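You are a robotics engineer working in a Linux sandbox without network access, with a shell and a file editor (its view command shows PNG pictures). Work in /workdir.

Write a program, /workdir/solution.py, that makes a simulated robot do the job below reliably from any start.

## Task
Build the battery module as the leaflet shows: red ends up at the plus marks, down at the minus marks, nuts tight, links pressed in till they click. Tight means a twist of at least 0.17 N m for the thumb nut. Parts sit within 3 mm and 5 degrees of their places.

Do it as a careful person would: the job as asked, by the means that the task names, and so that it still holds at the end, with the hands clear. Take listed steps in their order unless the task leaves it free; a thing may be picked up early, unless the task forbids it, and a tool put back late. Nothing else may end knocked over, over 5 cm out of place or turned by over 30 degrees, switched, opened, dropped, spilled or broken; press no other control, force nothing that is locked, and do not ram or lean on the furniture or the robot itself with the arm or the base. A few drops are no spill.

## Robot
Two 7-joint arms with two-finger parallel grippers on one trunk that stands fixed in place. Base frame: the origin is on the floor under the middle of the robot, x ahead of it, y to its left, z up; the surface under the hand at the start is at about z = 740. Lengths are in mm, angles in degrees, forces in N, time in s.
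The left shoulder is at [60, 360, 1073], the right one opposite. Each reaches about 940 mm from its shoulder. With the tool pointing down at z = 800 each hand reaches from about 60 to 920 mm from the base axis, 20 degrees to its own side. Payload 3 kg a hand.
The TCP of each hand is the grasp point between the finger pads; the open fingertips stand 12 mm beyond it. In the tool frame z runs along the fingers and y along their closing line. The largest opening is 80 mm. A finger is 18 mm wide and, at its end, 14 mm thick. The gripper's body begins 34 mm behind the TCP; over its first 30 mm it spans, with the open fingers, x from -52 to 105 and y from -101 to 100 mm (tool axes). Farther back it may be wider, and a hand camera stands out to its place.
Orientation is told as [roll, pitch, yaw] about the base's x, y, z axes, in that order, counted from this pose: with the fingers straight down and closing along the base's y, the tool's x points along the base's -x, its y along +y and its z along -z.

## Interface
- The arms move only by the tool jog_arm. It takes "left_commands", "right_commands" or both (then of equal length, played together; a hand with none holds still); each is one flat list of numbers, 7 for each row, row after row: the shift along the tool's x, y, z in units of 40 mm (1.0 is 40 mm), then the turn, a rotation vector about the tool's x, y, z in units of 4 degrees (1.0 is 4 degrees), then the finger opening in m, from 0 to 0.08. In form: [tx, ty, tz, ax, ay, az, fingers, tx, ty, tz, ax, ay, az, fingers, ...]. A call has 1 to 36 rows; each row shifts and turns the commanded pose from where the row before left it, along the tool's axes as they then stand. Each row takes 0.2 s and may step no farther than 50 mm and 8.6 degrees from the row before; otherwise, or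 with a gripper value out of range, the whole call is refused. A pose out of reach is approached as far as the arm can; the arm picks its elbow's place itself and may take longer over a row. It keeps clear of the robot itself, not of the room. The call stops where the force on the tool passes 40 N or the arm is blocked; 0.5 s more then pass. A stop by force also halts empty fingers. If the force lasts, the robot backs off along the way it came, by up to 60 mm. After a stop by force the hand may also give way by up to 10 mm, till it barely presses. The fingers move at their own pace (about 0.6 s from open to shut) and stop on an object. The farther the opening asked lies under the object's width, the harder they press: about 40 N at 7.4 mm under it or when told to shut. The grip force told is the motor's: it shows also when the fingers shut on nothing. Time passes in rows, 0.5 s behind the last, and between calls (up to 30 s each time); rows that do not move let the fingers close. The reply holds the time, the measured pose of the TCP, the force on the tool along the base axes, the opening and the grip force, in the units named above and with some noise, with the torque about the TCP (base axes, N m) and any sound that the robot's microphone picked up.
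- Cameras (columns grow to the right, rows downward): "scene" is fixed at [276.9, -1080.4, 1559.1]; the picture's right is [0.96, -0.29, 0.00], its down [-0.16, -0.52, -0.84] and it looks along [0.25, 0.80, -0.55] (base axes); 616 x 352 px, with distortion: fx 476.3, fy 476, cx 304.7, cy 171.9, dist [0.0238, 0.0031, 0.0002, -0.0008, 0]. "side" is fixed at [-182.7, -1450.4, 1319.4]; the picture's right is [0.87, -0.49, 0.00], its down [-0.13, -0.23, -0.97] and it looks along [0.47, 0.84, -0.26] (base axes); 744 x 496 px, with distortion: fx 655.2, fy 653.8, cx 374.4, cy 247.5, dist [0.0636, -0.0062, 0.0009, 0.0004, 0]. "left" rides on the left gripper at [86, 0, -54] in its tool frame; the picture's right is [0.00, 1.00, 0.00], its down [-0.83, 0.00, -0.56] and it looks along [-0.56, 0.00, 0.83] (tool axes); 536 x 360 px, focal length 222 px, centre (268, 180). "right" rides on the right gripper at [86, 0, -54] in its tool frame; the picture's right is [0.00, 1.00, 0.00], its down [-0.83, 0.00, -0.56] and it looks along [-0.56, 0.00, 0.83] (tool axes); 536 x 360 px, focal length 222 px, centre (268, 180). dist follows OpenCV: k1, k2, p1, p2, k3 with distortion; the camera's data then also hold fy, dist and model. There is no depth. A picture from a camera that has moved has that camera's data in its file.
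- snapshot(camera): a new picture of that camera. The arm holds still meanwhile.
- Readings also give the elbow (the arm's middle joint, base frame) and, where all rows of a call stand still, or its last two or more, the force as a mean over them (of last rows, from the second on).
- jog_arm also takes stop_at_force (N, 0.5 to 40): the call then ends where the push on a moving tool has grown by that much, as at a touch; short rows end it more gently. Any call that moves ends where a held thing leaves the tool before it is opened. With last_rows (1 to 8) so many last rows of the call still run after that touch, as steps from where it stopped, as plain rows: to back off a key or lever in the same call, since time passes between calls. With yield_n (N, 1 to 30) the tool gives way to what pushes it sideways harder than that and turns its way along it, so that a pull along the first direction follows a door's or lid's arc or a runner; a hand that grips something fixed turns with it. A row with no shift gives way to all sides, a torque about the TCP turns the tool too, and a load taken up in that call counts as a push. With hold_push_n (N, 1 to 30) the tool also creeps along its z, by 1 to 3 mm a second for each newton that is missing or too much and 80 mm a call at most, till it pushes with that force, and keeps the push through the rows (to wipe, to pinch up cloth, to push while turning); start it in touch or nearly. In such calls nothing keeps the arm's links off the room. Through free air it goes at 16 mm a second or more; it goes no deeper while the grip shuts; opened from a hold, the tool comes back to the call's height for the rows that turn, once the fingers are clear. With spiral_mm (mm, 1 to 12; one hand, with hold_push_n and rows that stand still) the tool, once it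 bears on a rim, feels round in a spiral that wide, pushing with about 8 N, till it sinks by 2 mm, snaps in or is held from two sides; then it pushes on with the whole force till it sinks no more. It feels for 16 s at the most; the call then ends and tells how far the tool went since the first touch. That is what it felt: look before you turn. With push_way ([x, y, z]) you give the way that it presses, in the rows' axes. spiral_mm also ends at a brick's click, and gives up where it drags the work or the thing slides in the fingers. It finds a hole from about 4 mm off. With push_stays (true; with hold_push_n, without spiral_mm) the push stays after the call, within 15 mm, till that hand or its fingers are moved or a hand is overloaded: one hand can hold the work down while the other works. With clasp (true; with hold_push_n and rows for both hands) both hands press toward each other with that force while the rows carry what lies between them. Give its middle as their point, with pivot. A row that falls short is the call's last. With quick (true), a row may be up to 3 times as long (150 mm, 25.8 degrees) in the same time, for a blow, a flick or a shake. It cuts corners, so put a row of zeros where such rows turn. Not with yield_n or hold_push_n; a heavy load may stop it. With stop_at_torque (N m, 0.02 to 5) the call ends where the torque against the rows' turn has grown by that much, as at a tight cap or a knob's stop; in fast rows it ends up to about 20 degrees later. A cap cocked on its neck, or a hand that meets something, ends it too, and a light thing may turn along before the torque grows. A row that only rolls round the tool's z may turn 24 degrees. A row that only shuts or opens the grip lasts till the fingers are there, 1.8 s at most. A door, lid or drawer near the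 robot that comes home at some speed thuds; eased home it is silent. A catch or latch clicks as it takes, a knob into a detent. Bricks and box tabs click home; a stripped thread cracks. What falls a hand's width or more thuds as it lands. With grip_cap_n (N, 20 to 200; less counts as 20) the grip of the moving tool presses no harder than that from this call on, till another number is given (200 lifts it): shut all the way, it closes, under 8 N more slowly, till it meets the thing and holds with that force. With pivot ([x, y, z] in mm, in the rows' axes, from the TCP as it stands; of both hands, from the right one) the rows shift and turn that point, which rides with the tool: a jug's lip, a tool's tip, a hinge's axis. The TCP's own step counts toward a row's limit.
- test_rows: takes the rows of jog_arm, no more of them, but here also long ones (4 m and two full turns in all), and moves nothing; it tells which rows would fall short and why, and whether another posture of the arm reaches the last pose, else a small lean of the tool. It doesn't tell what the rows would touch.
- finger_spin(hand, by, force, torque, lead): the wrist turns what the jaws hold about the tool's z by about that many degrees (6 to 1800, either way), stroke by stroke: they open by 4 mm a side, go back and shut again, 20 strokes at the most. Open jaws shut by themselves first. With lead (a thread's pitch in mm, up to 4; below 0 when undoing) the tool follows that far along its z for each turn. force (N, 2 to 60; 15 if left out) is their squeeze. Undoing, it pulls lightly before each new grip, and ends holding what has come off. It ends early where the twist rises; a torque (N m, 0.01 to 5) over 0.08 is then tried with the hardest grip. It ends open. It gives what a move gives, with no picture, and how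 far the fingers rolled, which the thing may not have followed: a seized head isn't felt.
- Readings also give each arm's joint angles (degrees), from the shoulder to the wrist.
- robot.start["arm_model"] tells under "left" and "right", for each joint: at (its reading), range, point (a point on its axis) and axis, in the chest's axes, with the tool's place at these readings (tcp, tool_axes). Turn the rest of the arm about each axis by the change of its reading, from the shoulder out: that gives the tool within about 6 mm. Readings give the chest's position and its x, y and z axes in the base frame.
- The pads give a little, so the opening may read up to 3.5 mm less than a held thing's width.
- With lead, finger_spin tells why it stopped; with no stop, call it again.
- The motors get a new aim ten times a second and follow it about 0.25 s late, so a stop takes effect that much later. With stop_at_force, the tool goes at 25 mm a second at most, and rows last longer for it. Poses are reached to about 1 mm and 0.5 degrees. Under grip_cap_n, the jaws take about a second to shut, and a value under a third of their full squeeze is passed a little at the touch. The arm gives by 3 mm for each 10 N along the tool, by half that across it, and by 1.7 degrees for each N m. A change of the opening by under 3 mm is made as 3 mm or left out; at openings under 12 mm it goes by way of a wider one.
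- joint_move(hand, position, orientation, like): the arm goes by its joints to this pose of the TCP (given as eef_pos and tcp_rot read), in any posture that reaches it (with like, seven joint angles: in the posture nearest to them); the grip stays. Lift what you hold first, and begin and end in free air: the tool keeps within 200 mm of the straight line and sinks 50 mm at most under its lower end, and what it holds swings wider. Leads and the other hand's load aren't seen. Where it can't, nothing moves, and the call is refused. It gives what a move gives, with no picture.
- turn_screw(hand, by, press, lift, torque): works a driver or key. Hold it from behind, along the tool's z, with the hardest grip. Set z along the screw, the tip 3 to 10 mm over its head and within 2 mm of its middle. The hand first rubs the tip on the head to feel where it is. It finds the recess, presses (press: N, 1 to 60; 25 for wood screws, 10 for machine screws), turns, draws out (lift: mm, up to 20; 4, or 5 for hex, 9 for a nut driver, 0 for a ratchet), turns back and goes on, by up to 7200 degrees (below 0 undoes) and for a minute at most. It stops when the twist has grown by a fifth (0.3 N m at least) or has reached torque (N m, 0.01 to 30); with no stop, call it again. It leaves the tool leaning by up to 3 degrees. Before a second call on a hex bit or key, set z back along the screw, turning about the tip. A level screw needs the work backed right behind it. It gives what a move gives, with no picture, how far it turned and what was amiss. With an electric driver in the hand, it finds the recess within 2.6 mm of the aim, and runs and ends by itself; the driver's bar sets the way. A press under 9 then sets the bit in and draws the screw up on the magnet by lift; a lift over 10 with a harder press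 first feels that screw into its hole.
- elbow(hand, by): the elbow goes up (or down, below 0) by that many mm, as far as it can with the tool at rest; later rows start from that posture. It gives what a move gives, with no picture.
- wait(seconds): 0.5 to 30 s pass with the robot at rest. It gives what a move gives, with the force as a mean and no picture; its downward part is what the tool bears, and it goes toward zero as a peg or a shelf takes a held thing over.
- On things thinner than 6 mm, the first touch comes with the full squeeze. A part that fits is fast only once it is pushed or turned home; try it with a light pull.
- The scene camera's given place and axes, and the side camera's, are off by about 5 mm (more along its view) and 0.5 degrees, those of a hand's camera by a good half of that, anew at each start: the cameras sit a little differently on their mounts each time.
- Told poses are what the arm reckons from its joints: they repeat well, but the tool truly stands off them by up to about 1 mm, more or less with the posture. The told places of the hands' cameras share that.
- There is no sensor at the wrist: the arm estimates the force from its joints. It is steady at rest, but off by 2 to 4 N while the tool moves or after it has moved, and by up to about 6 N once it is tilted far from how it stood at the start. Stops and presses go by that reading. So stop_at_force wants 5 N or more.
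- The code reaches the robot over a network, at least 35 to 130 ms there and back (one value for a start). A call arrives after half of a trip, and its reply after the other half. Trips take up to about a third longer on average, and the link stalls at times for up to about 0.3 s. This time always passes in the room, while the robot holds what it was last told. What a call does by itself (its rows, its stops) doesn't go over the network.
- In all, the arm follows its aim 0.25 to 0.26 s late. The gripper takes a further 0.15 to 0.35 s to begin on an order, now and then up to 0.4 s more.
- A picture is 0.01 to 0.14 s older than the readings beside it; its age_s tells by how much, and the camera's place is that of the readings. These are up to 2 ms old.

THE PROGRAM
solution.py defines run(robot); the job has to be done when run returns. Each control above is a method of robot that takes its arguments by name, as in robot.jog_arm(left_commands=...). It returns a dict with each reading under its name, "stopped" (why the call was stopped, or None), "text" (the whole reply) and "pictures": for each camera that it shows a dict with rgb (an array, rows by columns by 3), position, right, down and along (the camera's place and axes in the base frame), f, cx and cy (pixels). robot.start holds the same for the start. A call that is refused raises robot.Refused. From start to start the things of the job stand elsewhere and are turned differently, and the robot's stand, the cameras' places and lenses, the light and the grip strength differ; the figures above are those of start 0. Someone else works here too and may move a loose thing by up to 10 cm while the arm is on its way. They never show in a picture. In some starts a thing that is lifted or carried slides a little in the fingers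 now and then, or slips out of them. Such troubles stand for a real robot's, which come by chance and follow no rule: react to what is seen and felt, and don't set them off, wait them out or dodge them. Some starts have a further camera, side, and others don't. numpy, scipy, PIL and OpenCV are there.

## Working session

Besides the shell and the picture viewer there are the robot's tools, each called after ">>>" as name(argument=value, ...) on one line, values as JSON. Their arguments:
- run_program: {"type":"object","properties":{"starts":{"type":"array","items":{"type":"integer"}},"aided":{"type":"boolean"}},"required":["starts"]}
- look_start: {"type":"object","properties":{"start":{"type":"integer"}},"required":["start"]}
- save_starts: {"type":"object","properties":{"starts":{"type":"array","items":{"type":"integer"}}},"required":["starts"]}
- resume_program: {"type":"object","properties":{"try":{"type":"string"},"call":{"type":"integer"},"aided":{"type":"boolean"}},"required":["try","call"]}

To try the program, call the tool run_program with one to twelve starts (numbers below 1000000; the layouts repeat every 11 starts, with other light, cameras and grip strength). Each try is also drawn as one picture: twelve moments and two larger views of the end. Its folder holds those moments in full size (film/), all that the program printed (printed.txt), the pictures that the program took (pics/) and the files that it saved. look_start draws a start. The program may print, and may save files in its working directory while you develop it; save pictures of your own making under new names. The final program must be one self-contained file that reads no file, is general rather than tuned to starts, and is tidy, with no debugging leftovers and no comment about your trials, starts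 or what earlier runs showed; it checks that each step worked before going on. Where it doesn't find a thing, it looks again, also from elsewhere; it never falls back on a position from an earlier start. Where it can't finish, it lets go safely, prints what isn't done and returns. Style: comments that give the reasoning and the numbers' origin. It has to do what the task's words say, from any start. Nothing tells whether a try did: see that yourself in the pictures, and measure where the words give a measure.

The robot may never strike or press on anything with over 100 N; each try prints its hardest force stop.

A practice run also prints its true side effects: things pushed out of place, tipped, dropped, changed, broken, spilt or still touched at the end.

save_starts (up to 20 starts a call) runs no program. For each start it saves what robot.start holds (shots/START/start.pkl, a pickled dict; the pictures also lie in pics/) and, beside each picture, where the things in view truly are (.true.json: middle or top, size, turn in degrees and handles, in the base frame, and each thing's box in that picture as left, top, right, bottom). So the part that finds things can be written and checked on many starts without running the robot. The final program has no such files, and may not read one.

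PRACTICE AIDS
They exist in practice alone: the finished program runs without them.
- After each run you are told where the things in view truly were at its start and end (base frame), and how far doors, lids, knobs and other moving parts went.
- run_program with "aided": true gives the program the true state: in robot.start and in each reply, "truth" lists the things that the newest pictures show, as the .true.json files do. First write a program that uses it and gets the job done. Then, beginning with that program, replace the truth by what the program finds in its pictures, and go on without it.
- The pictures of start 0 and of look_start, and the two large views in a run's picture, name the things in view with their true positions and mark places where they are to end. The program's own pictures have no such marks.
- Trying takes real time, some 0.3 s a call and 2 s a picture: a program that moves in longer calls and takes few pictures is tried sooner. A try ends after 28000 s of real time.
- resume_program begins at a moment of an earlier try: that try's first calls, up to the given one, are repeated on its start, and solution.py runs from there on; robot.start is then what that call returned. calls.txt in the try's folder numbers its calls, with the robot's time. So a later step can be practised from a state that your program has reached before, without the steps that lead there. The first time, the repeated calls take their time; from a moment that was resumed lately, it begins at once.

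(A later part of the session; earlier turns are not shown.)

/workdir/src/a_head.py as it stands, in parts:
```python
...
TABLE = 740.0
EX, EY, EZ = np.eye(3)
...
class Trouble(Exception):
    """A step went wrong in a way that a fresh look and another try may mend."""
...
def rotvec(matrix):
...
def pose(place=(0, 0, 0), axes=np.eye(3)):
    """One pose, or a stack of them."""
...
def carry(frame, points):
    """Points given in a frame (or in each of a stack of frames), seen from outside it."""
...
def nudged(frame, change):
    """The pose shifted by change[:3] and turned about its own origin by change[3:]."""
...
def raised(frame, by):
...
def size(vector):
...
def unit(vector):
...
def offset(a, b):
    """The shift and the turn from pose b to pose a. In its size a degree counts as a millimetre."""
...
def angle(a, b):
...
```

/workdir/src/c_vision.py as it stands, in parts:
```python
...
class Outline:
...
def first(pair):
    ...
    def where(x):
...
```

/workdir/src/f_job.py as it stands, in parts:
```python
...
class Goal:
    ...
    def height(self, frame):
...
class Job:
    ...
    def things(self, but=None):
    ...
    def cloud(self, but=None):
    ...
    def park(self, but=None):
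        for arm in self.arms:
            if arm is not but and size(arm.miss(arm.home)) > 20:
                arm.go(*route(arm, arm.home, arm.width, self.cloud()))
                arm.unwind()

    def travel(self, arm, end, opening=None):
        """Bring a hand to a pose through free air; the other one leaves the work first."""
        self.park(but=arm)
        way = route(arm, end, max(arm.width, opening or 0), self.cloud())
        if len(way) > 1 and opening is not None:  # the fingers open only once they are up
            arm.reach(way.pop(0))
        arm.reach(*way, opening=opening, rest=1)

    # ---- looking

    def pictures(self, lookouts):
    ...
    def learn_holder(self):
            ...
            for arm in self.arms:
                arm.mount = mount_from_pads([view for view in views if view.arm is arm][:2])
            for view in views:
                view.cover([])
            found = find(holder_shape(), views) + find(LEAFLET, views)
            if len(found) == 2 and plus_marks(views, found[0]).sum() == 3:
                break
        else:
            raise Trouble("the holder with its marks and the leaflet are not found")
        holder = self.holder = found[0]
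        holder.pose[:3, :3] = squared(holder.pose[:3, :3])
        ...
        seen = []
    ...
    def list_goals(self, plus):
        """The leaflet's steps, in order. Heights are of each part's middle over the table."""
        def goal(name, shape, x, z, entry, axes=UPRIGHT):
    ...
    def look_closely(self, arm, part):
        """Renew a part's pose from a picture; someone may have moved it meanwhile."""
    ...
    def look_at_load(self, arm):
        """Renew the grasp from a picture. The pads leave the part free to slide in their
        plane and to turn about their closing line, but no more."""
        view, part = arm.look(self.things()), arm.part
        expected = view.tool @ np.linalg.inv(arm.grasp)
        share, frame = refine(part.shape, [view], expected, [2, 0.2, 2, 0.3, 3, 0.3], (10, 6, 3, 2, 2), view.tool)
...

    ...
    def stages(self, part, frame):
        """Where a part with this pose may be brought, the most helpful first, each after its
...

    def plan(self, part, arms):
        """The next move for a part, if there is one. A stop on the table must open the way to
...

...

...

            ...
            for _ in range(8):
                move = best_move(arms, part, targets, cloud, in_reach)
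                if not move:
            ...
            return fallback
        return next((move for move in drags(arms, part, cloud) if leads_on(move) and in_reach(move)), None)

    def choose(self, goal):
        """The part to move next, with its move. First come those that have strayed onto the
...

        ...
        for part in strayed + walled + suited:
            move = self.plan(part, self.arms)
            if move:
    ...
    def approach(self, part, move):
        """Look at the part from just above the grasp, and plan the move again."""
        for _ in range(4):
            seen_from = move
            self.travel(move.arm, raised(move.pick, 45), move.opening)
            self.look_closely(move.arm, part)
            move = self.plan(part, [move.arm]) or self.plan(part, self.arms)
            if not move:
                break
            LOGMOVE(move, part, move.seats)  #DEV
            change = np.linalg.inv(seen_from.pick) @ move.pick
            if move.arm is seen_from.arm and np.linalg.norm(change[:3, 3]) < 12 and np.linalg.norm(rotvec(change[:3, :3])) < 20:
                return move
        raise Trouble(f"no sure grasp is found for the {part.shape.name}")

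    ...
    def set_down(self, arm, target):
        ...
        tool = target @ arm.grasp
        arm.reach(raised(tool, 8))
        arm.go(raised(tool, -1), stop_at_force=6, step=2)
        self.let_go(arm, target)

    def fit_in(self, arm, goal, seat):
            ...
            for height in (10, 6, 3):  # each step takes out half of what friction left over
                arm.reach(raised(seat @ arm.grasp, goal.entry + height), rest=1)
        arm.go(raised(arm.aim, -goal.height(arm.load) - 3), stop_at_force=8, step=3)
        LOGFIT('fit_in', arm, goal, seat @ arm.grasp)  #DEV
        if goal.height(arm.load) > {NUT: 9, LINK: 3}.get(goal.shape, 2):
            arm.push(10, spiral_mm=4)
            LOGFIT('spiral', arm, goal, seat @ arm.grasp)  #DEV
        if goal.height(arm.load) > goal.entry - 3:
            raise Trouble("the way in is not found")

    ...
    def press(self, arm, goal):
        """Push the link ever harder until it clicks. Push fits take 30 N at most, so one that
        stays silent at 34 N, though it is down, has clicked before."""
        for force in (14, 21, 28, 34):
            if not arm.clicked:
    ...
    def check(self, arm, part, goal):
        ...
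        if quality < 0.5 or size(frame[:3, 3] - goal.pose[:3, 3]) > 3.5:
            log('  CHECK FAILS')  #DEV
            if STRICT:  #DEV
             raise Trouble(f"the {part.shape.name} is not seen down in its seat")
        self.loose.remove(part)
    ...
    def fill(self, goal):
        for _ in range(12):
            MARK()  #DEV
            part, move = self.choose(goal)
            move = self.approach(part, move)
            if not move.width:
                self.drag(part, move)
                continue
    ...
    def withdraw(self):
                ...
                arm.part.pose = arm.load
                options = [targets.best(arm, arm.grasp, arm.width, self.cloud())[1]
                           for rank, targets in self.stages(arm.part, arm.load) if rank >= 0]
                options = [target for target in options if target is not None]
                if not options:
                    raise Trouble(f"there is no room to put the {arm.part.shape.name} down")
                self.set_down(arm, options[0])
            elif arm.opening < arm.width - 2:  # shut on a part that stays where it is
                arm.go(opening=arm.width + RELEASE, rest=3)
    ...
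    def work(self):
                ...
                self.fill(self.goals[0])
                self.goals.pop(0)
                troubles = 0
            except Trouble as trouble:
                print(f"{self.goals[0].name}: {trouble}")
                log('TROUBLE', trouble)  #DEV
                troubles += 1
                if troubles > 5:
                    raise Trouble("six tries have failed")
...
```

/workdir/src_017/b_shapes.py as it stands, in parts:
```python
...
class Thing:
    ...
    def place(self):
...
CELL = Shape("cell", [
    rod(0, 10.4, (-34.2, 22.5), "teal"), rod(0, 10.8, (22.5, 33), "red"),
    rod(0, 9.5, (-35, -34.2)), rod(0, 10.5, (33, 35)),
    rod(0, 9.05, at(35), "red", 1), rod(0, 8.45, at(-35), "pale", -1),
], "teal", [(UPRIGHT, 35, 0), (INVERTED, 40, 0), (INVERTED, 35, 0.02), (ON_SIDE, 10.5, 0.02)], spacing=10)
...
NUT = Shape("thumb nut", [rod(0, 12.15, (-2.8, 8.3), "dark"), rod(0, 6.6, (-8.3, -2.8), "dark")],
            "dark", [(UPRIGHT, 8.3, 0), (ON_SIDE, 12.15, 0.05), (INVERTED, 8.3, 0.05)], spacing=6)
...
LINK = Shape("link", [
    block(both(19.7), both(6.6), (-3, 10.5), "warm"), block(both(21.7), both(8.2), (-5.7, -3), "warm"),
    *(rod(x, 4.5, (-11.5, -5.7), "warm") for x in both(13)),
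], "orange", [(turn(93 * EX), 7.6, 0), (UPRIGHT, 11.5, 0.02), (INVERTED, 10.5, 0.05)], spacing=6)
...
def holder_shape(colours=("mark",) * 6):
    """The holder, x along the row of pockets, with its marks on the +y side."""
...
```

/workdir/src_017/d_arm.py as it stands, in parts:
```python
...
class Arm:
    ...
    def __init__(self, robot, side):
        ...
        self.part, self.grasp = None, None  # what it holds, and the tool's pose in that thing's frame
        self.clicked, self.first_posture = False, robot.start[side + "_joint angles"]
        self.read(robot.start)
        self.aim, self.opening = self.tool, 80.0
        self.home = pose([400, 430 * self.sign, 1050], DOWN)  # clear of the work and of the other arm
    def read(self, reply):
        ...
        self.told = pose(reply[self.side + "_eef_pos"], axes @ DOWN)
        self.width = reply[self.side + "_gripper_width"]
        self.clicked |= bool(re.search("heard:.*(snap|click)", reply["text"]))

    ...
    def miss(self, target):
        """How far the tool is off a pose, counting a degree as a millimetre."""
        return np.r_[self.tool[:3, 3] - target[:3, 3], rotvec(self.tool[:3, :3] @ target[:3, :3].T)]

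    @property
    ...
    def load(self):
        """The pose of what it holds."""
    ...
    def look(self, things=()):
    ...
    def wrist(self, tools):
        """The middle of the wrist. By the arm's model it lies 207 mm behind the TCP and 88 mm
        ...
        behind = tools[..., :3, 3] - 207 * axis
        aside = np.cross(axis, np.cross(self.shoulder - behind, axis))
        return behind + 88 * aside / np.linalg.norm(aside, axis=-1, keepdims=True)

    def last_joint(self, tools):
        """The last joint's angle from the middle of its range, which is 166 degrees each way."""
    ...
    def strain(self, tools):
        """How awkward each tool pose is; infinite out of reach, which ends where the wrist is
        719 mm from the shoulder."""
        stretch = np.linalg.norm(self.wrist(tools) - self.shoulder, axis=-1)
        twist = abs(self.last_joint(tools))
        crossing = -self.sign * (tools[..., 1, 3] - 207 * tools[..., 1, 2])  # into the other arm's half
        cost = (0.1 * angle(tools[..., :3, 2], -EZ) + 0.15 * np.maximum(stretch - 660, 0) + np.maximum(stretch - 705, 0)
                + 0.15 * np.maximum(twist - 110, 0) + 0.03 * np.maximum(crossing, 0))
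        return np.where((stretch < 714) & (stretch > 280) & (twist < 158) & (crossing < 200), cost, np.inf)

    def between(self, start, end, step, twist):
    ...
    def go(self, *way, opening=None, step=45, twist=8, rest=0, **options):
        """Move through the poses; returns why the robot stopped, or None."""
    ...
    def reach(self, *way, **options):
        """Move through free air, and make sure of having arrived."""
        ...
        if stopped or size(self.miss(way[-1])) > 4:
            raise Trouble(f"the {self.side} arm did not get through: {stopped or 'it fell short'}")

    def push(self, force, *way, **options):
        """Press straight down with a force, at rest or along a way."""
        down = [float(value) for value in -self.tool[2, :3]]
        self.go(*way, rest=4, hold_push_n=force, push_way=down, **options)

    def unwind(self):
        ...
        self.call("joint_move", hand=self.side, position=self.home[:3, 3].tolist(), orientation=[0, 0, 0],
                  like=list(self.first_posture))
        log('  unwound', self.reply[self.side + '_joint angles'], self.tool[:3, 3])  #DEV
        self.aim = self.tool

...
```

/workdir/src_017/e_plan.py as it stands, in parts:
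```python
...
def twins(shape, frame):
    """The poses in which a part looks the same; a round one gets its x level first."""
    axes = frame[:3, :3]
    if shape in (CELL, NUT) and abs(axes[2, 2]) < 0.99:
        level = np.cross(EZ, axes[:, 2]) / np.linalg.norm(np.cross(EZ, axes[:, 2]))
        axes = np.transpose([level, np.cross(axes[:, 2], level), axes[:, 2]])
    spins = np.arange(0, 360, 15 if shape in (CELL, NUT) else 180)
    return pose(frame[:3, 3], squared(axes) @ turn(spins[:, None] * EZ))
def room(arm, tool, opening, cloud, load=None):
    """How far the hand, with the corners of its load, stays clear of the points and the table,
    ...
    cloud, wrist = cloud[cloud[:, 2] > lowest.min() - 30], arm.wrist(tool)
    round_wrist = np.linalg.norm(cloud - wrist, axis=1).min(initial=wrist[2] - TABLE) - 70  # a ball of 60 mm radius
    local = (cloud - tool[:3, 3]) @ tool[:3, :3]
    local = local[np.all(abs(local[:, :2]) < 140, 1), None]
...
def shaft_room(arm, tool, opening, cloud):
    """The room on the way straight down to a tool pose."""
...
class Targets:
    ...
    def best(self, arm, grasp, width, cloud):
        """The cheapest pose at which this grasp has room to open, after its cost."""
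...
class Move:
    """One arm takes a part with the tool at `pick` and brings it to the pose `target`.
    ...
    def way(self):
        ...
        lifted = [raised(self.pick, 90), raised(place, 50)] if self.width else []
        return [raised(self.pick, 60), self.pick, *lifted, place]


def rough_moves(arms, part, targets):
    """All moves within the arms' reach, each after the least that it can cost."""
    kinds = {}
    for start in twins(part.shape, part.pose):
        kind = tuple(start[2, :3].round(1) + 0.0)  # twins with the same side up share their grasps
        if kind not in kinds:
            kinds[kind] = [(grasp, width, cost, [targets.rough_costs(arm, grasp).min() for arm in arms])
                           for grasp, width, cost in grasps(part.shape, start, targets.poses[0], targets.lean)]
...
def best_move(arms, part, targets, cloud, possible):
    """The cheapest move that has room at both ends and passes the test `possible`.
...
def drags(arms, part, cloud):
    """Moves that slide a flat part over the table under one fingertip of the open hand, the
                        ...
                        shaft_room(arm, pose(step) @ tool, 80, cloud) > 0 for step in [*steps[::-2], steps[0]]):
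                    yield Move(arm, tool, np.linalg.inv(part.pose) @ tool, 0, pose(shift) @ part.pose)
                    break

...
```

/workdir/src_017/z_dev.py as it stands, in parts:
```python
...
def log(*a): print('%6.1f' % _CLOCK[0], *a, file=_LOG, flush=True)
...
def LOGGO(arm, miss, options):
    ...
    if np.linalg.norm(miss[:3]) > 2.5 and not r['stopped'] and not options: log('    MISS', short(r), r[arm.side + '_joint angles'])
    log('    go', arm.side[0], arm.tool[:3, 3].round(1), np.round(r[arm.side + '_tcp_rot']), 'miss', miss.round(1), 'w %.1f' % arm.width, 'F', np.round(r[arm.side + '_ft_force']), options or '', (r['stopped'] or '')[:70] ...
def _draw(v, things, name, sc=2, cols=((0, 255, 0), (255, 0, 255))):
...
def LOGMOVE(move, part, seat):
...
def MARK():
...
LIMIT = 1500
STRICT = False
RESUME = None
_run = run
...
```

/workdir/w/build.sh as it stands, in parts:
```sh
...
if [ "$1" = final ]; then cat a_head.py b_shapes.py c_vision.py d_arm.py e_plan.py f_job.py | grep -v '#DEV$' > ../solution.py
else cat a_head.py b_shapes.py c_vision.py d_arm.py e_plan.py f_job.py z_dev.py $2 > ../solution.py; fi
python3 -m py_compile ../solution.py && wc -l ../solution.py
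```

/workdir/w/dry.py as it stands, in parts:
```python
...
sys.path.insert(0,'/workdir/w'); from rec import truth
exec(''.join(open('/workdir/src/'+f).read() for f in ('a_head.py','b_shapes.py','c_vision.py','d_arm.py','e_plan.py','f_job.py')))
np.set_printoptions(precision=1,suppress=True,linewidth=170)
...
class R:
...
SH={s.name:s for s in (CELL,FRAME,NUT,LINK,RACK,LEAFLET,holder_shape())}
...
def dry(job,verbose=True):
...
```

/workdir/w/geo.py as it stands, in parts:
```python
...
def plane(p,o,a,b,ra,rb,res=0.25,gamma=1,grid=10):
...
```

```bash
cd /workdir; cat > w/sub.py <<'EOF'
def sub(f,a,b,n=1):
    s=open('/workdir/src/'+f).read(); assert s.count(a)>=1,(f,a); assert n==0 or s.count(a)==n,(f,a,s.count(a)); open('/workdir/src/'+f,'w').write(s.replace(a,b))
EOF
python3 - <<'EOF'
import sys; sys.path.insert(0,'w')
from sub import sub
D='d_arm.py'; E='e_plan.py'; F='f_job.py'
sub(D,'''        self.clicked, self.first_posture = False, robot.start[side + "_joint angles"]
        self.read(robot.start)
''','''        self.clicked = False
        self.mishaps = []  # tool poses at which the present step has gone wrong
        self.read(robot.start)
        self.first_posture = list(self.joints)
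''')
sub(D,'''        self.width = reply[self.side + "_gripper_width"]
''','''        self.width, self.joints = reply[self.side + "_gripper_width"], reply[self.side + "_joint angles"]
''')
sub(D,'''        """How far the tool is off a pose, counting a degree as a millimetre."""
        return np.r_[self.tool[:3, 3] - target[:3, 3], rotvec(self.tool[:3, :3] @ target[:3, :3].T)]
''','''        return offset(self.tool, target)
''')
sub(D,'''        aside = np.cross(axis, np.cross(self.shoulder - behind, axis))
        return behind + 88 * aside / np.linalg.norm(aside, axis=-1, keepdims=True)
''','''        return behind + 88 * unit(np.cross(axis, np.cross(self.shoulder - behind, axis)))

    def bend(self, tools):
        """By how much the tool stands steeper than the forearm, in the arm's upright plane. By the
        model the upper arm is 327 mm long, the forearm 393, and its axis is 12 degrees off its line."""
        inward = self.shoulder - self.wrist(tools)
        far, back = size(inward), -tools[..., :3, 2]
        forearm = np.arcsin(inward[..., 2] / far) + np.arccos(np.minimum((far ** 2 + 393 ** 2 - 327 ** 2) / (786 * far), 1))
        return np.degrees(np.arctan2(back[..., 2], np.sum(back * unit(inward * [1, 1, 0]), -1)) - forearm) - 12
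''')
sub(D,'''        """How awkward each tool pose is; infinite out of reach, which ends where the wrist is
        719 mm from the shoulder."""
        stretch = np.linalg.norm(self.wrist(tools) - self.shoulder, axis=-1)
        twist = abs(self.last_joint(tools))
        crossing = -self.sign * (tools[..., 1, 3] - 207 * tools[..., 1, 2])  # into the other arm's half
        cost = (0.1 * angle(tools[..., :3, 2], -EZ) + 0.15 * np.maximum(stretch - 660, 0) + np.maximum(stretch - 705, 0)
                + 0.15 * np.maximum(twist - 110, 0) + 0.03 * np.maximum(crossing, 0))
        return np.where((stretch < 714) & (stretch > 280) & (twist < 158) & (crossing < 200), cost, np.inf)
''','''        """How awkward each tool pose is. It is infinite out of reach, which ends where the wrist
        is 719 mm from the shoulder, and where a leaning tool would bend the wrist backward,
        for the wrist then hangs below the hand and can touch the table."""
        stretch, twist = size(self.wrist(tools) - self.shoulder), abs(self.last_joint(tools))
        lean, bend = angle(tools[..., :3, 2], -EZ), self.bend(tools)
        crossing = -self.sign * (tools[..., 1, 3] - 207 * tools[..., 1, 2])  # into the other arm's half
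        excesses = [(0.1, lean), (0.1, 25 - bend), (0.15, stretch - 660), (1, stretch - 705), (0.15, twist - 110),
                    (0.03, crossing)]
        for mishap in self.mishaps:  # the next try is to differ by some 60 mm or 45 degrees
            unlike = size(tools[..., :2, 3] - mishap[:2, 3]) / 60 + size(size(tools[..., :3, :3] - mishap[:3, :3]))
            excesses.append((12, 1.2 - unlike))
        cost = sum(weight * np.maximum(excess, 0) for weight, excess in excesses)
        possible = (stretch < 714) & (stretch > 280) & (twist < 158) & (crossing < 200) & (bend > np.minimum(lean - 25, 10))
        return np.where(possible, cost, np.inf)
''')
sub(D,'''            raise Trouble(f"the {self.side} arm did not get through: {stopped or 'it fell short'}")
''','''            raise Trouble(f"the {self.side} arm did not get through: {stopped or 'it fell short'}")

    @property
    def contorted(self):
        """Whether the wrist is bent backward (joint 6) or rolled over (joint 5)."""
        return self.joints[5] < 0 or abs(self.joints[4]) > 115
''')
sub(D,'''                  like=list(self.first_posture))
        log('  unwound', self.reply[self.side + '_joint angles'], self.tool[:3, 3])  #DEV
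''','''                  like=self.first_posture)
''')
# planner
sub(E,'''    """The poses in which a part looks the same; a round one gets its x level first."""
    axes = frame[:3, :3]
    if shape in (CELL, NUT) and abs(axes[2, 2]) < 0.99:
        level = np.cross(EZ, axes[:, 2]) / np.linalg.norm(np.cross(EZ, axes[:, 2]))
        axes = np.transpose([level, np.cross(axes[:, 2], level), axes[:, 2]])
''','''    """The poses in which a part looks the same; a round one gets its x level first."""
    axes = frame[:3, :3]
    if shape in (CELL, NUT):
        level = unit(np.cross(EZ if abs(axes[2, 2]) < 0.99 else EY, axes[:, 2]))
        axes = np.transpose([level, np.cross(axes[:, 2], level), axes[:, 2]])
''')
sub(E,'''        return [raised(self.pick, 60), self.pick, *lifted, place]
''','''        return [raised(self.pick, 60), self.pick, *lifted, place]

    def follow(self, part, cloud):
        """Shift the pick along with the part's renewed pose. Returns whether that was
        a small change which leaves the hand its room."""
        change, self.pick = min(((size(offset(tool, self.pick)), tool)
                                 for tool in twins(part.shape, part.pose) @ self.grasp), key=first)
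        around = np.vstack([cloud, part.cloud()]) if self.width else cloud
        return change < 12 and shaft_room(self.arm, self.pick, self.opening, around) > 0
''')
sub(E,'''                    yield Move(arm, tool, np.linalg.inv(part.pose) @ tool, 0, pose(shift) @ part.pose)
''','''                    start = twins(part.shape, part.pose)[0]
                    yield Move(arm, tool, np.linalg.inv(start) @ tool, 0, pose(shift) @ start)
''')
sub(E,'''    round_wrist = np.linalg.norm(cloud - wrist, axis=1).min(initial=wrist[2] - TABLE) - 70  # a ball of 60 mm radius
''','''    round_wrist = size(cloud - wrist).min(initial=wrist[2] - TABLE - 15) - 70  # a ball of about 65 mm radius
''')
# job
sub(F,'''        arm.reach(*way, opening=opening, rest=1)
''','''        arm.reach(*way, opening=opening, rest=1)
        if arm.contorted and angle(end[:3, 2], -EZ) > 40:
            raise Trouble("the wrist would hang too low")
''')
sub(F,'''        """Look at the part from just above the grasp, and plan the move again."""
        for _ in range(4):
            seen_from = move
            self.travel(move.arm, raised(move.pick, 45), move.opening)
            self.look_closely(move.arm, part)
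            move = self.plan(part, [move.arm]) or self.plan(part, self.arms)
            if not move:
                break
            LOGMOVE(move, part, move.seats)  #DEV
            change = np.linalg.inv(seen_from.pick) @ move.pick
            if move.arm is seen_from.arm and np.linalg.norm(change[:3, 3]) < 12 and np.linalg.norm(rotvec(change[:3, :3])) < 20:
                return move
''','''        """Look at the part from just above the grasp. Returns the move, or the one that replaces
        it, once the part is seen to lie as that move expects."""
        for _ in range(5):
            LOGMOVE(move, part, move.seats)  #DEV
            self.travel(move.arm, raised(move.pick, 45), move.opening)
            self.look_closely(move.arm, part)
            if move.follow(part, self.cloud(part)):
                return move
            move = self.plan(part)
            if not move:
                break
''')
sub(F,'''    def plan(self, part, arms):''','''    def plan(self, part):''')
sub(F,'''best_move(arms, part, targets, cloud, in_reach)''','''best_move(self.arms, part, targets, cloud, in_reach)''')
sub(F,'''drags(arms, part, cloud)''','''drags(self.arms, part, cloud)''')
sub(F,'''self.plan(part, self.arms)''','''self.plan(part)''')
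sub(F,'''        plane and to turn about their closing line, but no more."""
        view, part = arm.look(self.things()), arm.part
''','''        plane and to turn about their closing line, but no more. A link shows the camera
        only its end, which tells too little; its seat is found by feel."""
        if arm.part.shape is LINK:
            return
        view, part = arm.look(self.things()), arm.part
''')
sub(F,'''        arm.reach(raised(tool, 8))
        arm.go(raised(tool, -1), stop_at_force=6, step=2)
''','''        if not arm.go(raised(tool, 8), stop_at_force=10):
            arm.go(raised(tool, -1), stop_at_force=6, step=2)
''')
sub(F,'''                arm.reach(raised(seat @ arm.grasp, goal.entry + height), rest=1)
''','''                if arm.go(raised(seat @ arm.grasp, goal.entry + height), rest=1, stop_at_force=10):
                    break
''')
sub(F,'''        if goal.height(arm.load) > {NUT: 9, LINK: 3}.get(goal.shape, 2):''','''        if goal.height(arm.load) > (9 if goal.shape is NUT else 2.2):  # a nut's thread begins 7 mm up''')
sub(F,'''        if goal.height(arm.load) > goal.entry - 3:
''','''        if goal.height(arm.load) > goal.entry - 3 and goal.shape is not LINK:  # for a link, the click tells
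''')
sub(F,'''        stays silent at 34 N, though it is down, has clicked before."""
        for force in (14, 21, 28, 34):''','''        stays silent under that, though it is down, has clicked before."""
        for force in (14, 21, 26, 30):''')
sub(F,'''            log('  CHECK FAILS')  #DEV
            if STRICT:  #DEV
             raise Trouble''','''            raise Trouble''')
sub(F,'''            MARK()  #DEV
            part, move = self.choose(goal)
''','''            MARK()  #DEV
            if any(arm.contorted for arm in self.arms):
                self.park()
            part, move = self.choose(goal)
''')
sub(F,'''                options = [targets.best(arm, arm.grasp, arm.width, self.cloud())[1]
                           for rank, targets in self.stages(arm.part, arm.load) if rank >= 0]
                options = [target for target in options if target is not None]
                if not options:
                    raise Trouble(f"there is no room to put the {arm.part.shape.name} down")
                self.set_down(arm, options[0])
''','''                options = [targets for rank, targets in self.stages(arm.part, arm.load) if rank >= 0]
                cost, target = min((targets.best(arm, arm.grasp, arm.width, self.cloud()) for targets in options), key=first)
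                if target is None:  # no way of resting suits this grasp, so it is put down as it hangs
                    target = pose(options[0].poses[0, :3, 3], arm.load[:3, :3])
                    target = raised(target, TABLE - carry(target, arm.part.shape.corners)[:, 2].min())
                self.set_down(arm, target)
''')
sub(F,'''                self.goals.pop(0)
                troubles = 0
''','''                self.goals.pop(0)
                troubles = 0
                for arm in self.arms:
                    arm.mishaps.clear()
''')
sub(F,'''                troubles += 1
''','''                for arm in self.arms:
                    arm.mishaps.append(arm.aim)
                troubles += 1
''')
sub('z_dev.py',"'F', np.round(r[arm.side + '_ft_force']),","'F', np.round(r[arm.side + '_ft_force']), 'j', [round(j) for j in arm.joints[4:]],")
sub('z_dev.py',"STRICT = False\n","")
EOF
export OMP_NUM_THREADS=1 OPENBLAS_NUM_THREADS=1; grep -c "CHECK FAILS" runs/017*/log.txt; grep -h "check#" runs/017*/log.txt | sed 's/.*check#[0-9]* //' | awk '{n=$1; for(i=1;i<=NF;i++) if($i=="q") q=$(i+1); print n,q}' | sort | awk '{if(!($1 in m)){m[$1]=$2}; M[$1]=$2; c[$1]++} END{for(k in m) print k,m[k],M[k],c[k]}'; (python3 w/dry.py 0 1 2 3 4 5 > w/r1.txt 2>&1 &  python3 w/dry.py 6 7 8 9 10 > w/r2.txt 2>&1; wait); grep -v "^cell.*SEAT" w/r1.txt w/r2.txt -h
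```

```text
runs/017_start0/log.txt:0
runs/017_start1/log.txt:0
runs/017_start10/log.txt:0
runs/017_start2/log.txt:0
runs/017_start3/log.txt:0
runs/017_start4/log.txt:0
runs/017_start5/log.txt:0
runs/017_start6/log.txt:0
runs/017_start7/log.txt:0
runs/017_start8/log.txt:0
runs/017_start9/log.txt:0
cell 0.60 0.85 60
thumb 0.65 0.81 20
link 0.80 0.90 22
top 0.69 0.80 10
== start 0
cell 1     r [ 809. -191.  756.] l12^ y179 o16 -> tab link [ 593. -120.  756.] l12^ y0 z900/3 1.9+0.0s
cell 1     r [ 814. -242.  756.] l9v y-0 o16 -> tab thumb nut [ 660. -400.  756.] l9v y120 z840/3 0.1+0.0s
top frame  r [535. -29. 754.] l0 y40 o16 -> SEAT [ 721. -100.  830.] l0 y90 z880/3 0.0+0.0s
 thumb nut r [ 660. -400.  756.] l0 y90 o16 -> SEAT [ 721. -198.  847.] l0 y90 z887/2 0.2+0.0s
 thumb nut r [ 575. -384.  756.] l0 y90 o16 -> SEAT [721.  -2. 846.] l0 y90 z886/2 0.2+0.0s
link 1-2   r [ 580. -133.  757.] l30v y90 o16 -> tab link [ 575. -152.  765.] l60^ y120 z805/2 0.6+0.0s
link 1-2   r [ 580. -160.  761.] l0 y30 o16 -> SEAT [721. -48. 846.] l0 y90 z886/2 0.6+0.0s
link 3-4   r [ 719. -287.  757.] l30v y72 o10 -> tab link [ 575. -192.  765.] l60^ y120 z820/3 0.6+0.0s
link 3-4   r [ 580. -200.  762.] l3^ y30 o16 -> SEAT [ 721. -100.  846.] l3^ y90 z886/2 0.5+0.0s
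link 5-6   r [ 665. -279.  754.] l0 y19 o16 -> tab link [ 632. -314.  754.] l0 y30 z800/3 0.8+0.0s
link 5-6   r [ 613. -308.  757.] l30v y-60 o16 -> tab link [ 665. -328.  765.] l60^ y-60 z805/2 0.5+0.0s
link 5-6   r [ 660. -320.  761.] l0 y30 o16 -> SEAT [ 721. -152.  846.] l0 y90 z900/3 0.5+0.0s
== start 1
top frame  l [472. 162. 754.] l0 y-7 o16 -> SEAT [671.  50. 830.] l0 y-90 z880/3 0.0+0.0s
 thumb nut r [ 555. -236.  756.] l0 y-0 o16 -> SEAT [671. -48. 847.] l0 y90 z887/2 0.2+0.0s
 thumb nut r [ 486. -241.  756.] l0 y90 o16 -> SEAT [671. 148. 847.] l0 y90 z887/2 0.1+0.0s
link 1-2   r [ 664. -170.  764.] l18v y118 o16 -> SEAT [671. 102. 848.] l18v y90 z900/3 0.4+0.1s
link 3-4   r [548. -94. 754.] l0 y70 o16 -> tab link [552. -46. 754.] l0 y150 z840/3 0.2+0.0s
link 3-4   l [534. -51. 758.] l54^ y-120 o16 -> tab link [505. -31. 764.] l36v y-120 z804/2 0.8+0.0s
link 3-4   l [500. -40. 761.] l0 y-30 o16 -> SEAT [671.  50. 846.] l0 y-90 z886/2 0.9+0.0s
link 5-6   l [491.  43. 758.] l54^ y-78 o16 -> tab link [505.  49. 764.] l36v y-120 z804/2 0.9+0.0s
link 5-6   l [500.  40. 761.] l0 y-30 o16 -> SEAT [671.  -2. 846.] l0 y-90 z886/2 0.9+0.0s
== start 2
top frame  l [476.  91. 754.] l0 y-168 o16 -> SEAT [719.  50. 830.] l0 y-90 z880/3 0.0+0.0s
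 thumb nut r [ 720. -195.  756.] l0 y0 o16 -> SEAT [719. -48. 847.] l0 y90 z887/2 0.2+0.0s
 thumb nut r [ 752. -302.  756.] l0 y90 o16 -> tab thumb nut [540.   0. 756.] l0 y-0 z800/3 0.3+0.0s
 thumb nut l [540.   0. 756.] l0 y-0 o16 -> SEAT [719. 148. 847.] l0 y-90 z887/2 0.2+0.0s
link 1-2   r [610.  14. 757.] l27v y-8 o16 -> tab link [545.  -8. 768.] l63^ y-60 z840/3 0.5+0.0s
link 1-2   l [540.   0. 761.] l0 y30 o16 -> SEAT [719. 102. 846.] l0 y-90 z886/2 0.4+0.0s
link 3-4   r [ 734. -140.  754.] l0 y108 o16 -> tab link [569.   7. 754.] l0 y-30 z880/3 0.6+0.1s
link 3-4   l [574. -11. 758.] l54^ y-120 o16 -> tab link [549.   5. 764.] l36v y-150 z820/3 0.8+0.0s
link 3-4   l [540.   0. 761.] l0 y-60 o16 -> SEAT [719.  50. 846.] l0 y-90 z886/2 0.6+0.0s
link 5-6   r [ 659. -128.  761.] l57^ y-44 o16 -> tab link [ 672. -167.  764.] l33v y150 z820/3 0.5+0.0s
link 5-6   r [ 660. -160.  761.] l0 y60 o16 -> SEAT [719.  -2. 846.] l0 y90 z900/3 0.4+0.0s
== start 3
top frame  l [558.  83. 754.] l3v y-103 o16 -> SEAT [770.  -0. 831.] l3v y-90 z900/3 0.0+0.0s
 thumb nut r [ 758. -267.  756.] l0 y0 o16 -> SEAT [770. -98. 847.] l0 y90 z887/2 0.2+0.0s
 thumb nut l [ 576. -154.  756.] l0 y0 o16 -> SEAT [770.  98. 847.] l0 y-90 z887/2 0.2+0.0s
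link 1-2   r [658. -57. 754.] l0 y1 o16 -> tab link [607.  -0. 754.] l0 y0 z800/3 0.2+0.0s
link 1-2   l [620.  12. 757.] l33v y-90 o16 -> tab link [585.  48. 763.] l57^ y60 z803/2 0.6+0.0s
link 1-2   l [580.  40. 762.] l3v y-30 o16 -> SEAT [770.  52. 846.] l3v y-90 z886/2 0.4+0.0s
link 3-4   r [ 743. -166.  755.] l9v y26 o16 -> tab link [620. -53. 755.] l9v y90 z860/3 0.3+0.0s
link 3-4   l [603. -40. 757.] l27v y-0 o16 -> tab link [585.  48. 768.] l63^ y60 z820/3 0.6+0.0s
link 3-4   l [580.  40. 762.] l3v y-30 o16 -> SEAT [770.  -0. 846.] l3v y-90 z886/2 0.6+0.0s
link 5-6   r [ 684. -126.  754.] l0 y38 o16 -> tab link [ 633. -120.  754.] l0 y0 z800/3 0.3+0.0s
link 5-6   r [ 620. -132.  757.] l33v y90 o16 -> tab link [ 625. -128.  763.] l57^ y-60 z840/3 0.5+0.0s
link 5-6   r [ 620. -120.  762.] l3v y30 o16 -> SEAT [770. -52. 847.] l3v y90 z887/2 0.5+0.0s
== start 4
cell 1     r [ 714. -176.  754.] l0 y98 o16 -> tab link [ 620. -333.  754.] l0 y90 z800/3 0.3+0.0s
top frame  l [500. -53. 754.] l0 y-128 o16 -> SEAT [669.  -0. 830.] l0 y-90 z880/3 0.1+0.0s
 thumb nut r [ 766. -218.  756.] l0 y0 o16 -> SEAT [669. -98. 846.] l0 y90 z886/2 0.2+0.0s
 thumb nut r [ 715. -323.  756.] l0 y90 o16 -> SEAT [669.  98. 847.] l0 y90 z887/2 0.2+0.0s
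link 1-2   r [ 624. -209.  761.] l0 y70 o16 -> SEAT [669.  52. 846.] l0 y90 z900/3 0.2+0.0s
link 3-4   l [ 455. -187.  757.] l27v y-13 o16 -> tab link [465.   8. 768.] l63^ y60 z808/2 0.6+0.0s
link 3-4   l [460.   0. 761.] l0 y-30 o16 -> SEAT [669.  -0. 846.] l0 y-90 z886/2 0.6+0.0s
link 5-6   r [ 632. -320.  757.] l33v y180 o16 -> tab link [ 665. -248.  763.] l57^ y-60 z803/2 0.5+0.0s
link 5-6   r [ 660. -240.  761.] l0 y30 o16 -> SEAT [669. -52. 846.] l0 y90 z900/3 0.5+0.0s
== start 5
cell 3     l [876.  55. 771.] l36^ y-195 o80 -> DRAG link [889. 103. 771.] l36^ y-195 z811/2 0.7+0.0s
cell 3     l [878.  45. 757.] l36^ y-196 o16 -> tab link [457.  -2. 757.] l36^ y30 z880/3 0.9+0.0s
top frame  l [607.  11. 754.] l3v y-47 o16 -> SEAT [770.  49. 831.] l3v y-90 z900/3 0.0+0.0s
 thumb nut r [ 855. -208.  757.] l21v y15 o16 -> tab thumb nut [ 660. -200.  757.] l21v y90 z800/3 0.3+0.0s
 thumb nut r [ 660. -200.  756.] l0 y90 o16 -> SEAT [770. -49. 846.] l0 y90 z886/2 0.2+0.0s
 thumb nut r [ 731. -284.  756.] l0 y90 o16 -> tab thumb nut [620.   0. 756.] l0 y120 z840/3 0.2+0.0s
 thumb nut l [620.   0. 756.] l0 y-0 o16 -> SEAT [770. 147. 848.] l0 y-90 z888/2 0.2+0.0s
link 1-2   r [ 765. -113.  757.] l39^ y-76 o16 -> tab link [577.   2. 757.] l39^ y-30 z880/3 0.6+0.0s
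link 1-2   r [568.   7. 757.] l30v y-30 o16 -> tab link [585.  -8. 765.] l60^ y-60 z805/2 0.4+0.0s
link 1-2   l [580.   0. 761.] l0 y30 o16 -> SEAT [770. 101. 846.] l0 y-90 z886/2 0.4+0.0s
link 3-4   l [ 577. -135.  757.] l33v y-111 o16 -> tab link [585.  88. 763.] l57^ y60 z803/2 0.6+0.0s
link 3-4   l [580.  80. 762.] l3v y-30 o16 -> SEAT [770.  49. 846.] l3v y-90 z886/2 0.5+0.0s
link 5-6   l [449.  -6. 758.] l54^ y-150 o16 -> tab link [549.   5. 764.] l36v y-150 z804/2 0.6+0.0s
link 5-6   l [540.   0. 762.] l3v y-60 o16 -> SEAT [770.  -3. 846.] l3v y-90 z886/2 0.6+0.0s
== start 6
cell 1     r [ 756. -238.  767.] l0 y0 o80 -> DRAG top frame [ 767. -418.  767.] l0 y0 z820/3 15.7+0.0s
top frame  r [ 771. -431.  754.] l0 y94 o16 -> SEAT [ 670. -160.  830.] l0 y90 z880/3 0.2+0.0s
 thumb nut r [ 590. -376.  756.] l0 y90 o16 -> SEAT [ 670. -198.  847.] l0 y90 z887/2 0.2+0.0s
 thumb nut r [ 447. -261.  756.] l0 y90 o16 -> SEAT [670.  -2. 847.] l0 y90 z887/2 0.2+0.0s
link 1-2   r [ 603. -258.  754.] l0 y28 o16 -> tab link [534. -37. 754.] l0 y-30 z820/3 0.4+0.1s
link 1-2   r [528. -33. 757.] l30v y-30 o16 -> tab link [465. -48. 765.] l60^ y-60 z805/2 0.7+0.0s
link 1-2   r [460. -40. 762.] l3^ y30 o16 -> SEAT [670. -48. 846.] l3^ y90 z886/2 0.6+0.0s
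link 3-4   r [ 680. -324.  755.] l9^ y-14 o16 -> tab link [ 672. -354.  755.] l9^ y30 z820/3 1.1+0.0s
link 3-4   r [ 473. -183.  758.] l54^ y70 o16 -> tab link [ 505. -169.  764.] l36v y120 z804/2 0.5+0.0s
link 3-4   r [ 500. -160.  762.] l6^ y30 o16 -> SEAT [ 670. -100.  847.] l6^ y90 z887/2 0.4+0.0s
link 5-6   r [ 653. -348.  757.] l30v y-60 o16 -> tab link [ 665. -328.  765.] l60^ y-60 z805/2 0.5+0.0s
link 5-6   r [ 660. -320.  761.] l0 y30 o16 -> SEAT [ 670. -152.  846.] l0 y90 z900/3 0.5+0.0s
== start 7
cell 1     r [ 747. -124.  757.] l21^ y207 o16 -> tab link [ 666. -308.  757.] l21^ y60 z840/3 0.6+0.0s
top frame  r [463. -92. 754.] l0 y97 o16 -> SEAT [670. -99. 830.] l0 y90 z880/3 0.0+0.0s
 thumb nut r [ 599. -378.  756.] l0 y90 o16 -> SEAT [ 670. -197.  847.] l0 y90 z887/2 0.2+0.0s
 thumb nut r [ 780. -368.  756.] l0 y90 o16 -> SEAT [670.  -1. 847.] l0 y90 z887/2 0.2+0.0s
link 1-2   r [ 568. -223.  754.] l0 y25 o16 -> tab link [529. -33. 754.] l0 y-30 z800/3 0.5+0.0s
link 1-2   l [534. -51. 758.] l54^ y-120 o16 -> tab link [505. -71. 764.] l36v y-120 z804/2 0.6+0.0s
link 1-2   r [500. -80. 761.] l0 y-30 o16 -> SEAT [670. -47. 846.] l0 y90 z886/2 0.8+0.0s
link 3-4   r [ 670. -326.  757.] l33v y150 o16 -> tab link [ 665. -328.  763.] l57^ y-60 z803/2 0.5+0.1s
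link 3-4   r [ 660. -320.  761.] l0 y30 o16 -> SEAT [670. -99. 846.] l0 y90 z900/3 0.5+0.0s
link 5-6   r [ 481. -300.  758.] l54^ y94 o16 -> tab link [ 625. -329.  764.] l36v y120 z804/2 0.5+0.0s
link 5-6   r [ 620. -320.  761.] l0 y30 o16 -> SEAT [ 670. -151.  846.] l0 y90 z900/3 0.5+0.0s
== start 8
cell 1     r [ 861. -172.  757.] l33v y43 o10 -> tab link [508. -45. 763.] l57^ y-30 z880/3 0.1+0.0s
cell 5     l [950. 277. 804.] l48v y-30 o16 -> tab cell [ 540. -160.  804.] l48v y-120 z940/3 0.6+0.1s
top frame  l [599.  80. 754.] l3v y-70 o16 -> SEAT [770.   1. 831.] l3v y-90 z900/3 0.0+0.0s
 thumb nut r [ 760. -338.  756.] l0 y0 o16 -> SEAT [770. -97. 848.] l0 y90 z888/2 0.1+0.0s
 thumb nut r [ 634. -325.  756.] l0 y90 o16 -> tab thumb nut [620.   0. 756.] l0 y90 z800/3 0.3+0.0s
 thumb nut l [620.   0. 756.] l0 y-0 o16 -> SEAT [770.  99. 846.] l0 y-90 z886/2 0.2+0.0s
link 1-2   l [500. -40. 764.] l21v y-120 o16 -> SEAT [770.  53. 848.] l21v y-90 z888/2 0.3+0.0s
link 3-4   l [655. -94. 756.] l15^ y-194 o16 -> tab link [617.  -2. 756.] l15^ y30 z820/3 0.8+0.1s
link 3-4   l [608.  -7. 757.] l30v y30 o16 -> tab link [585.  48. 765.] l60^ y60 z820/3 0.7+0.0s
link 3-4   l [580.  40. 762.] l3v y-30 o16 -> SEAT [770.   1. 846.] l3v y-90 z886/2 0.6+0.0s
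link 5-6   l [ 694. -184.  757.] l33v y-10 o16 -> tab link [545.   8. 763.] l57^ y60 z803/2 0.5+0.0s
link 5-6   r [540.   0. 761.] l0 y-30 o16 -> SEAT [770. -51. 846.] l0 y90 z886/2 0.4+0.0s
== start 9
cell 1     r [ 742. -139.  755.] l6^ y156 o16 -> tab link [ 660. -347.  755.] l6^ y90 z800/3 0.3+0.0s
top frame  l [486. -19. 754.] l0 y-76 o16 -> SEAT [669.   1. 831.] l0 y-90 z880/3 0.0+0.0s
 thumb nut r [ 447. -174.  756.] l0 y-0 o16 -> SEAT [669. -97. 846.] l0 y90 z886/2 0.2+0.0s
 thumb nut r [ 757. -335.  756.] l0 y90 o16 -> SEAT [669.  99. 847.] l0 y90 z887/2 0.1+0.0s
link 1-2   r [ 621. -179.  754.] l0 y27 o16 -> tab link [534. -12. 754.] l0 y60 z840/3 0.4+0.0s
link 1-2   r [528.   7. 757.] l30v y-30 o16 -> tab link [465.  -8. 765.] l60^ y-60 z805/2 0.7+0.0s
link 1-2   r [460.   0. 761.] l0 y30 o16 -> SEAT [669.  53. 846.] l0 y90 z886/2 0.6+0.0s
link 3-4   r [ 606. -263.  758.] l54^ y-35 o16 -> tab link [ 629. -245.  764.] l36v y150 z840/3 0.5+0.1s
link 3-4   r [ 620. -240.  761.] l0 y60 o16 -> SEAT [669.   1. 846.] l0 y90 z900/3 0.4+0.0s
link 5-6   r [ 672. -360.  757.] l33v y180 o16 -> tab link [ 665. -328.  763.] l57^ y-60 z803/2 0.4+0.1s
link 5-6   r [ 660. -320.  761.] l0 y30 o16 -> SEAT [669. -51. 846.] l0 y90 z886/2 0.3+0.0s
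== start 10
top frame  l [509.  87. 754.] l0 y-42 o16 -> SEAT [770.  50. 830.] l0 y-90 z880/3 0.0+0.0s
 thumb nut r [ 770. -172.  756.] l0 y-0 o16 -> SEAT [770. -48. 846.] l0 y90 z886/2 0.2+0.0s
 thumb nut r [ 626. -251.  756.] l0 y90 o16 -> tab thumb nut [620.   0. 756.] l0 y-30 z800/3 0.3+0.0s
 thumb nut l [620.   0. 756.] l0 y-0 o16 -> SEAT [770. 148. 847.] l0 y-90 z887/2 0.2+0.0s
link 1-2   r [ 704. -114.  757.] l30v y69 o16 -> tab link [545.  32. 765.] l60^ y-60 z820/3 0.4+0.0s
link 1-2   l [540.  40. 761.] l0 y30 o16 -> SEAT [770. 102. 846.] l0 y-90 z886/2 0.3+0.0s
link 3-4   r [ 666. -159.  754.] l0 y-22 o16 -> tab link [607.  -0. 754.] l0 y0 z800/3 0.2+0.0s
link 3-4   l [620.  12. 757.] l33v y-90 o16 -> tab link [585.  88. 763.] l57^ y60 z803/2 0.6+0.0s
link 3-4   l [580.  80. 762.] l3v y-30 o16 -> SEAT [770.  50. 846.] l3v y-90 z886/2 0.5+0.0s
link 5-6   r [552. -77. 754.] l0 y-10 o16 -> tab link [591. -73. 754.] l0 y30 z800/3 0.2+0.0s
link 5-6   r [586. -90. 757.] l33v y120 o16 -> tab link [585. -88. 763.] l57^ y-60 z803/2 0.6+0.0s
link 5-6   r [580. -80. 762.] l3v y30 o16 -> SEAT [770.  -2. 846.] l3v y90 z886/2 0.6+0.0s
```

```bash
cd /workdir; export OMP_NUM_THREADS=1 OPENBLAS_NUM_THREADS=1; cat > w/dg.py <<'EOF'
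import sys; sys.argv=['x','a','b']
exec(open('/workdir/w/dry.py').read().split("if __name__")[0])
import pickle
S=pickle.load(open('/workdir/runs/017_start5/states.pkl','rb')); print(sorted(S)[:12])
def job_at(st):
    job=Job(R()); f=lambda L:[Thing(SH[n],p) for n,p in L]
    job.holder=Thing(holder_shape(),st['holder']); job.scenery,job.built,job.loose=f(st['scenery']),f(st['built']),f(st['loose'])
    job.list_goals(np.array([0,1,0,1,0,1],bool)); job.goals=job.goals[len(job.built):]; job.park=lambda but=None:0
    return job
rng=np.random.default_rng(0)
for call in [c for c in sorted(S) if c in (30,49)]+[sorted(S)[7]]:
    job=job_at(S[call]); part=max((t for t in job.loose if t.shape is LINK),key=lambda t:t.place[0]); P=part.pose
    print(call,len(job.built),part.place,[ (t.shape.name,t.place.round()) for t in job.scenery+job.loose if size(t.place-part.place)<200])
    for k in range(5):
        part.pose=nudged(P,rng.normal(size=6)*[2,2,0,0,0,4]*(k>0)); t=time.time()
        D=list(drags(job.arms,part,job.cloud(part)))
        print('  ',k,len(D),[(m.arm.side[0],*(m.target[:2,3]-part.place[:2]).round().tolist()) for m in D][:8],'%.1f'%(time.time()-t), bool(job.plan(part)))
EOF
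python3 w/dg.py; python3 w/map.py 5 2>&1 | tail -3; cat w/map.py | head -30
```

```text
[30, 45, 49, 69, 84, 90, 104, 108, 123, 127, 142, 146]
30 0 [860.4  -1.6 747.7] [('leaflet', array([943.,  74., 740.])), ('rack', array([780.,  94., 740.])), ('cell', array([857., 148., 775.])), ('link', array([ 766., -117.,  748.])), ('link', array([860.,  -2., 748.]))]
   0 0 [] 0.4 False
   1 0 [] 0.3 False
   2 0 [] 0.5 False
   3 0 [] 0.4 False
   4 0 [] 0.3 False
49 1 [860.4  -1.6 747.7] [('leaflet', array([943.,  74., 740.])), ('rack', array([780.,  94., 740.])), ('link', array([ 766., -117.,  748.])), ('link', array([860.,  -2., 748.]))]
   0 3 [('l', 15.0, 48.0), ('l', 24.0, 76.0), ('l', 36.0, 114.0)] 0.5 True
   1 4 [('l', 10.0, 49.0), ('l', 16.0, 78.0), ('l', 24.0, 118.0), ('l', 36.0, 176.0)] 0.7 True
   2 5 [('l', 8.0, 49.0), ('r', 17.0, -47.0), ('l', 14.0, 79.0), ('l', 20.0, 118.0), ('l', 30.0, 177.0)] 0.7 True
   3 3 [('l', 13.0, 48.0), ('l', 21.0, 77.0), ('l', 31.0, 116.0)] 0.5 True
   4 3 [('l', 17.0, 47.0), ('l', 28.0, 75.0), ('l', 41.0, 113.0)] 0.6 True
108 3 [861.   -1.3 747.5] [('leaflet', array([943.,  74., 740.])), ('link', array([ 765., -115.,  750.])), ('link', array([861.,  -1., 747.]))]
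   0 1 [('l', 16.0, 48.0)] 0.4 False
   1 0 [] 0.3 False
   2 1 [('r', 14.0, -48.0)] 0.4 False
   3 0 [] 0.4 False
   4 0 [] 0.4 False
import sys; A=sys.argv[1:]; sys.argv=sys.argv[:1]
exec(open('/workdir/w/dry.py').read().split("if __name__")[0])
def topmap(things,name=''):
    im=np.full((700,1000,3),255,np.uint8)
    P=lambda p:np.c_[500-p[:,1],1050-p[:,0]].astype(np.int32)
    for v in range(-500,501,100): cv2.line(im,(500-v,0),(500-v,700),(230,230,230)); cv2.putText(im,str(v),(500-v,695),0,.4,(0,0,0))
    for v in range(400,1001,100): cv2.line(im,(0,1050-v),(1000,1050-v),(230,230,230)); cv2.putText(im,str(v),(0,1050-v),0,.4,(0,0,0))
    C={'cell':(150,150,0),'link':(0,120,255),'thumb nut':(0,0,0)}
    for t in things:
        for p in t.shape.solids: cv2.polylines(im,[cv2.convexHull(P(carry(t.pose,p.corners)))],True,C.get(t.shape.name,(120,120,120)),1,cv2.LINE_AA)
    cv2.putText(im,name,(40,30),0,1,(0,0,255),2)
    return im
ims=[topmap(load(int(s)).things(),s) for s in A]
while len(ims)%2: ims.append(ims[0]*0)
cv2.imwrite('/workdir/w/o.png',cv2.resize(np.vstack([np.hstack(ims[i:i+2]) for i in range(0,len(ims),2)]),None,fx=.75,fy=.75,interpolation=cv2.INTER_AREA))
```

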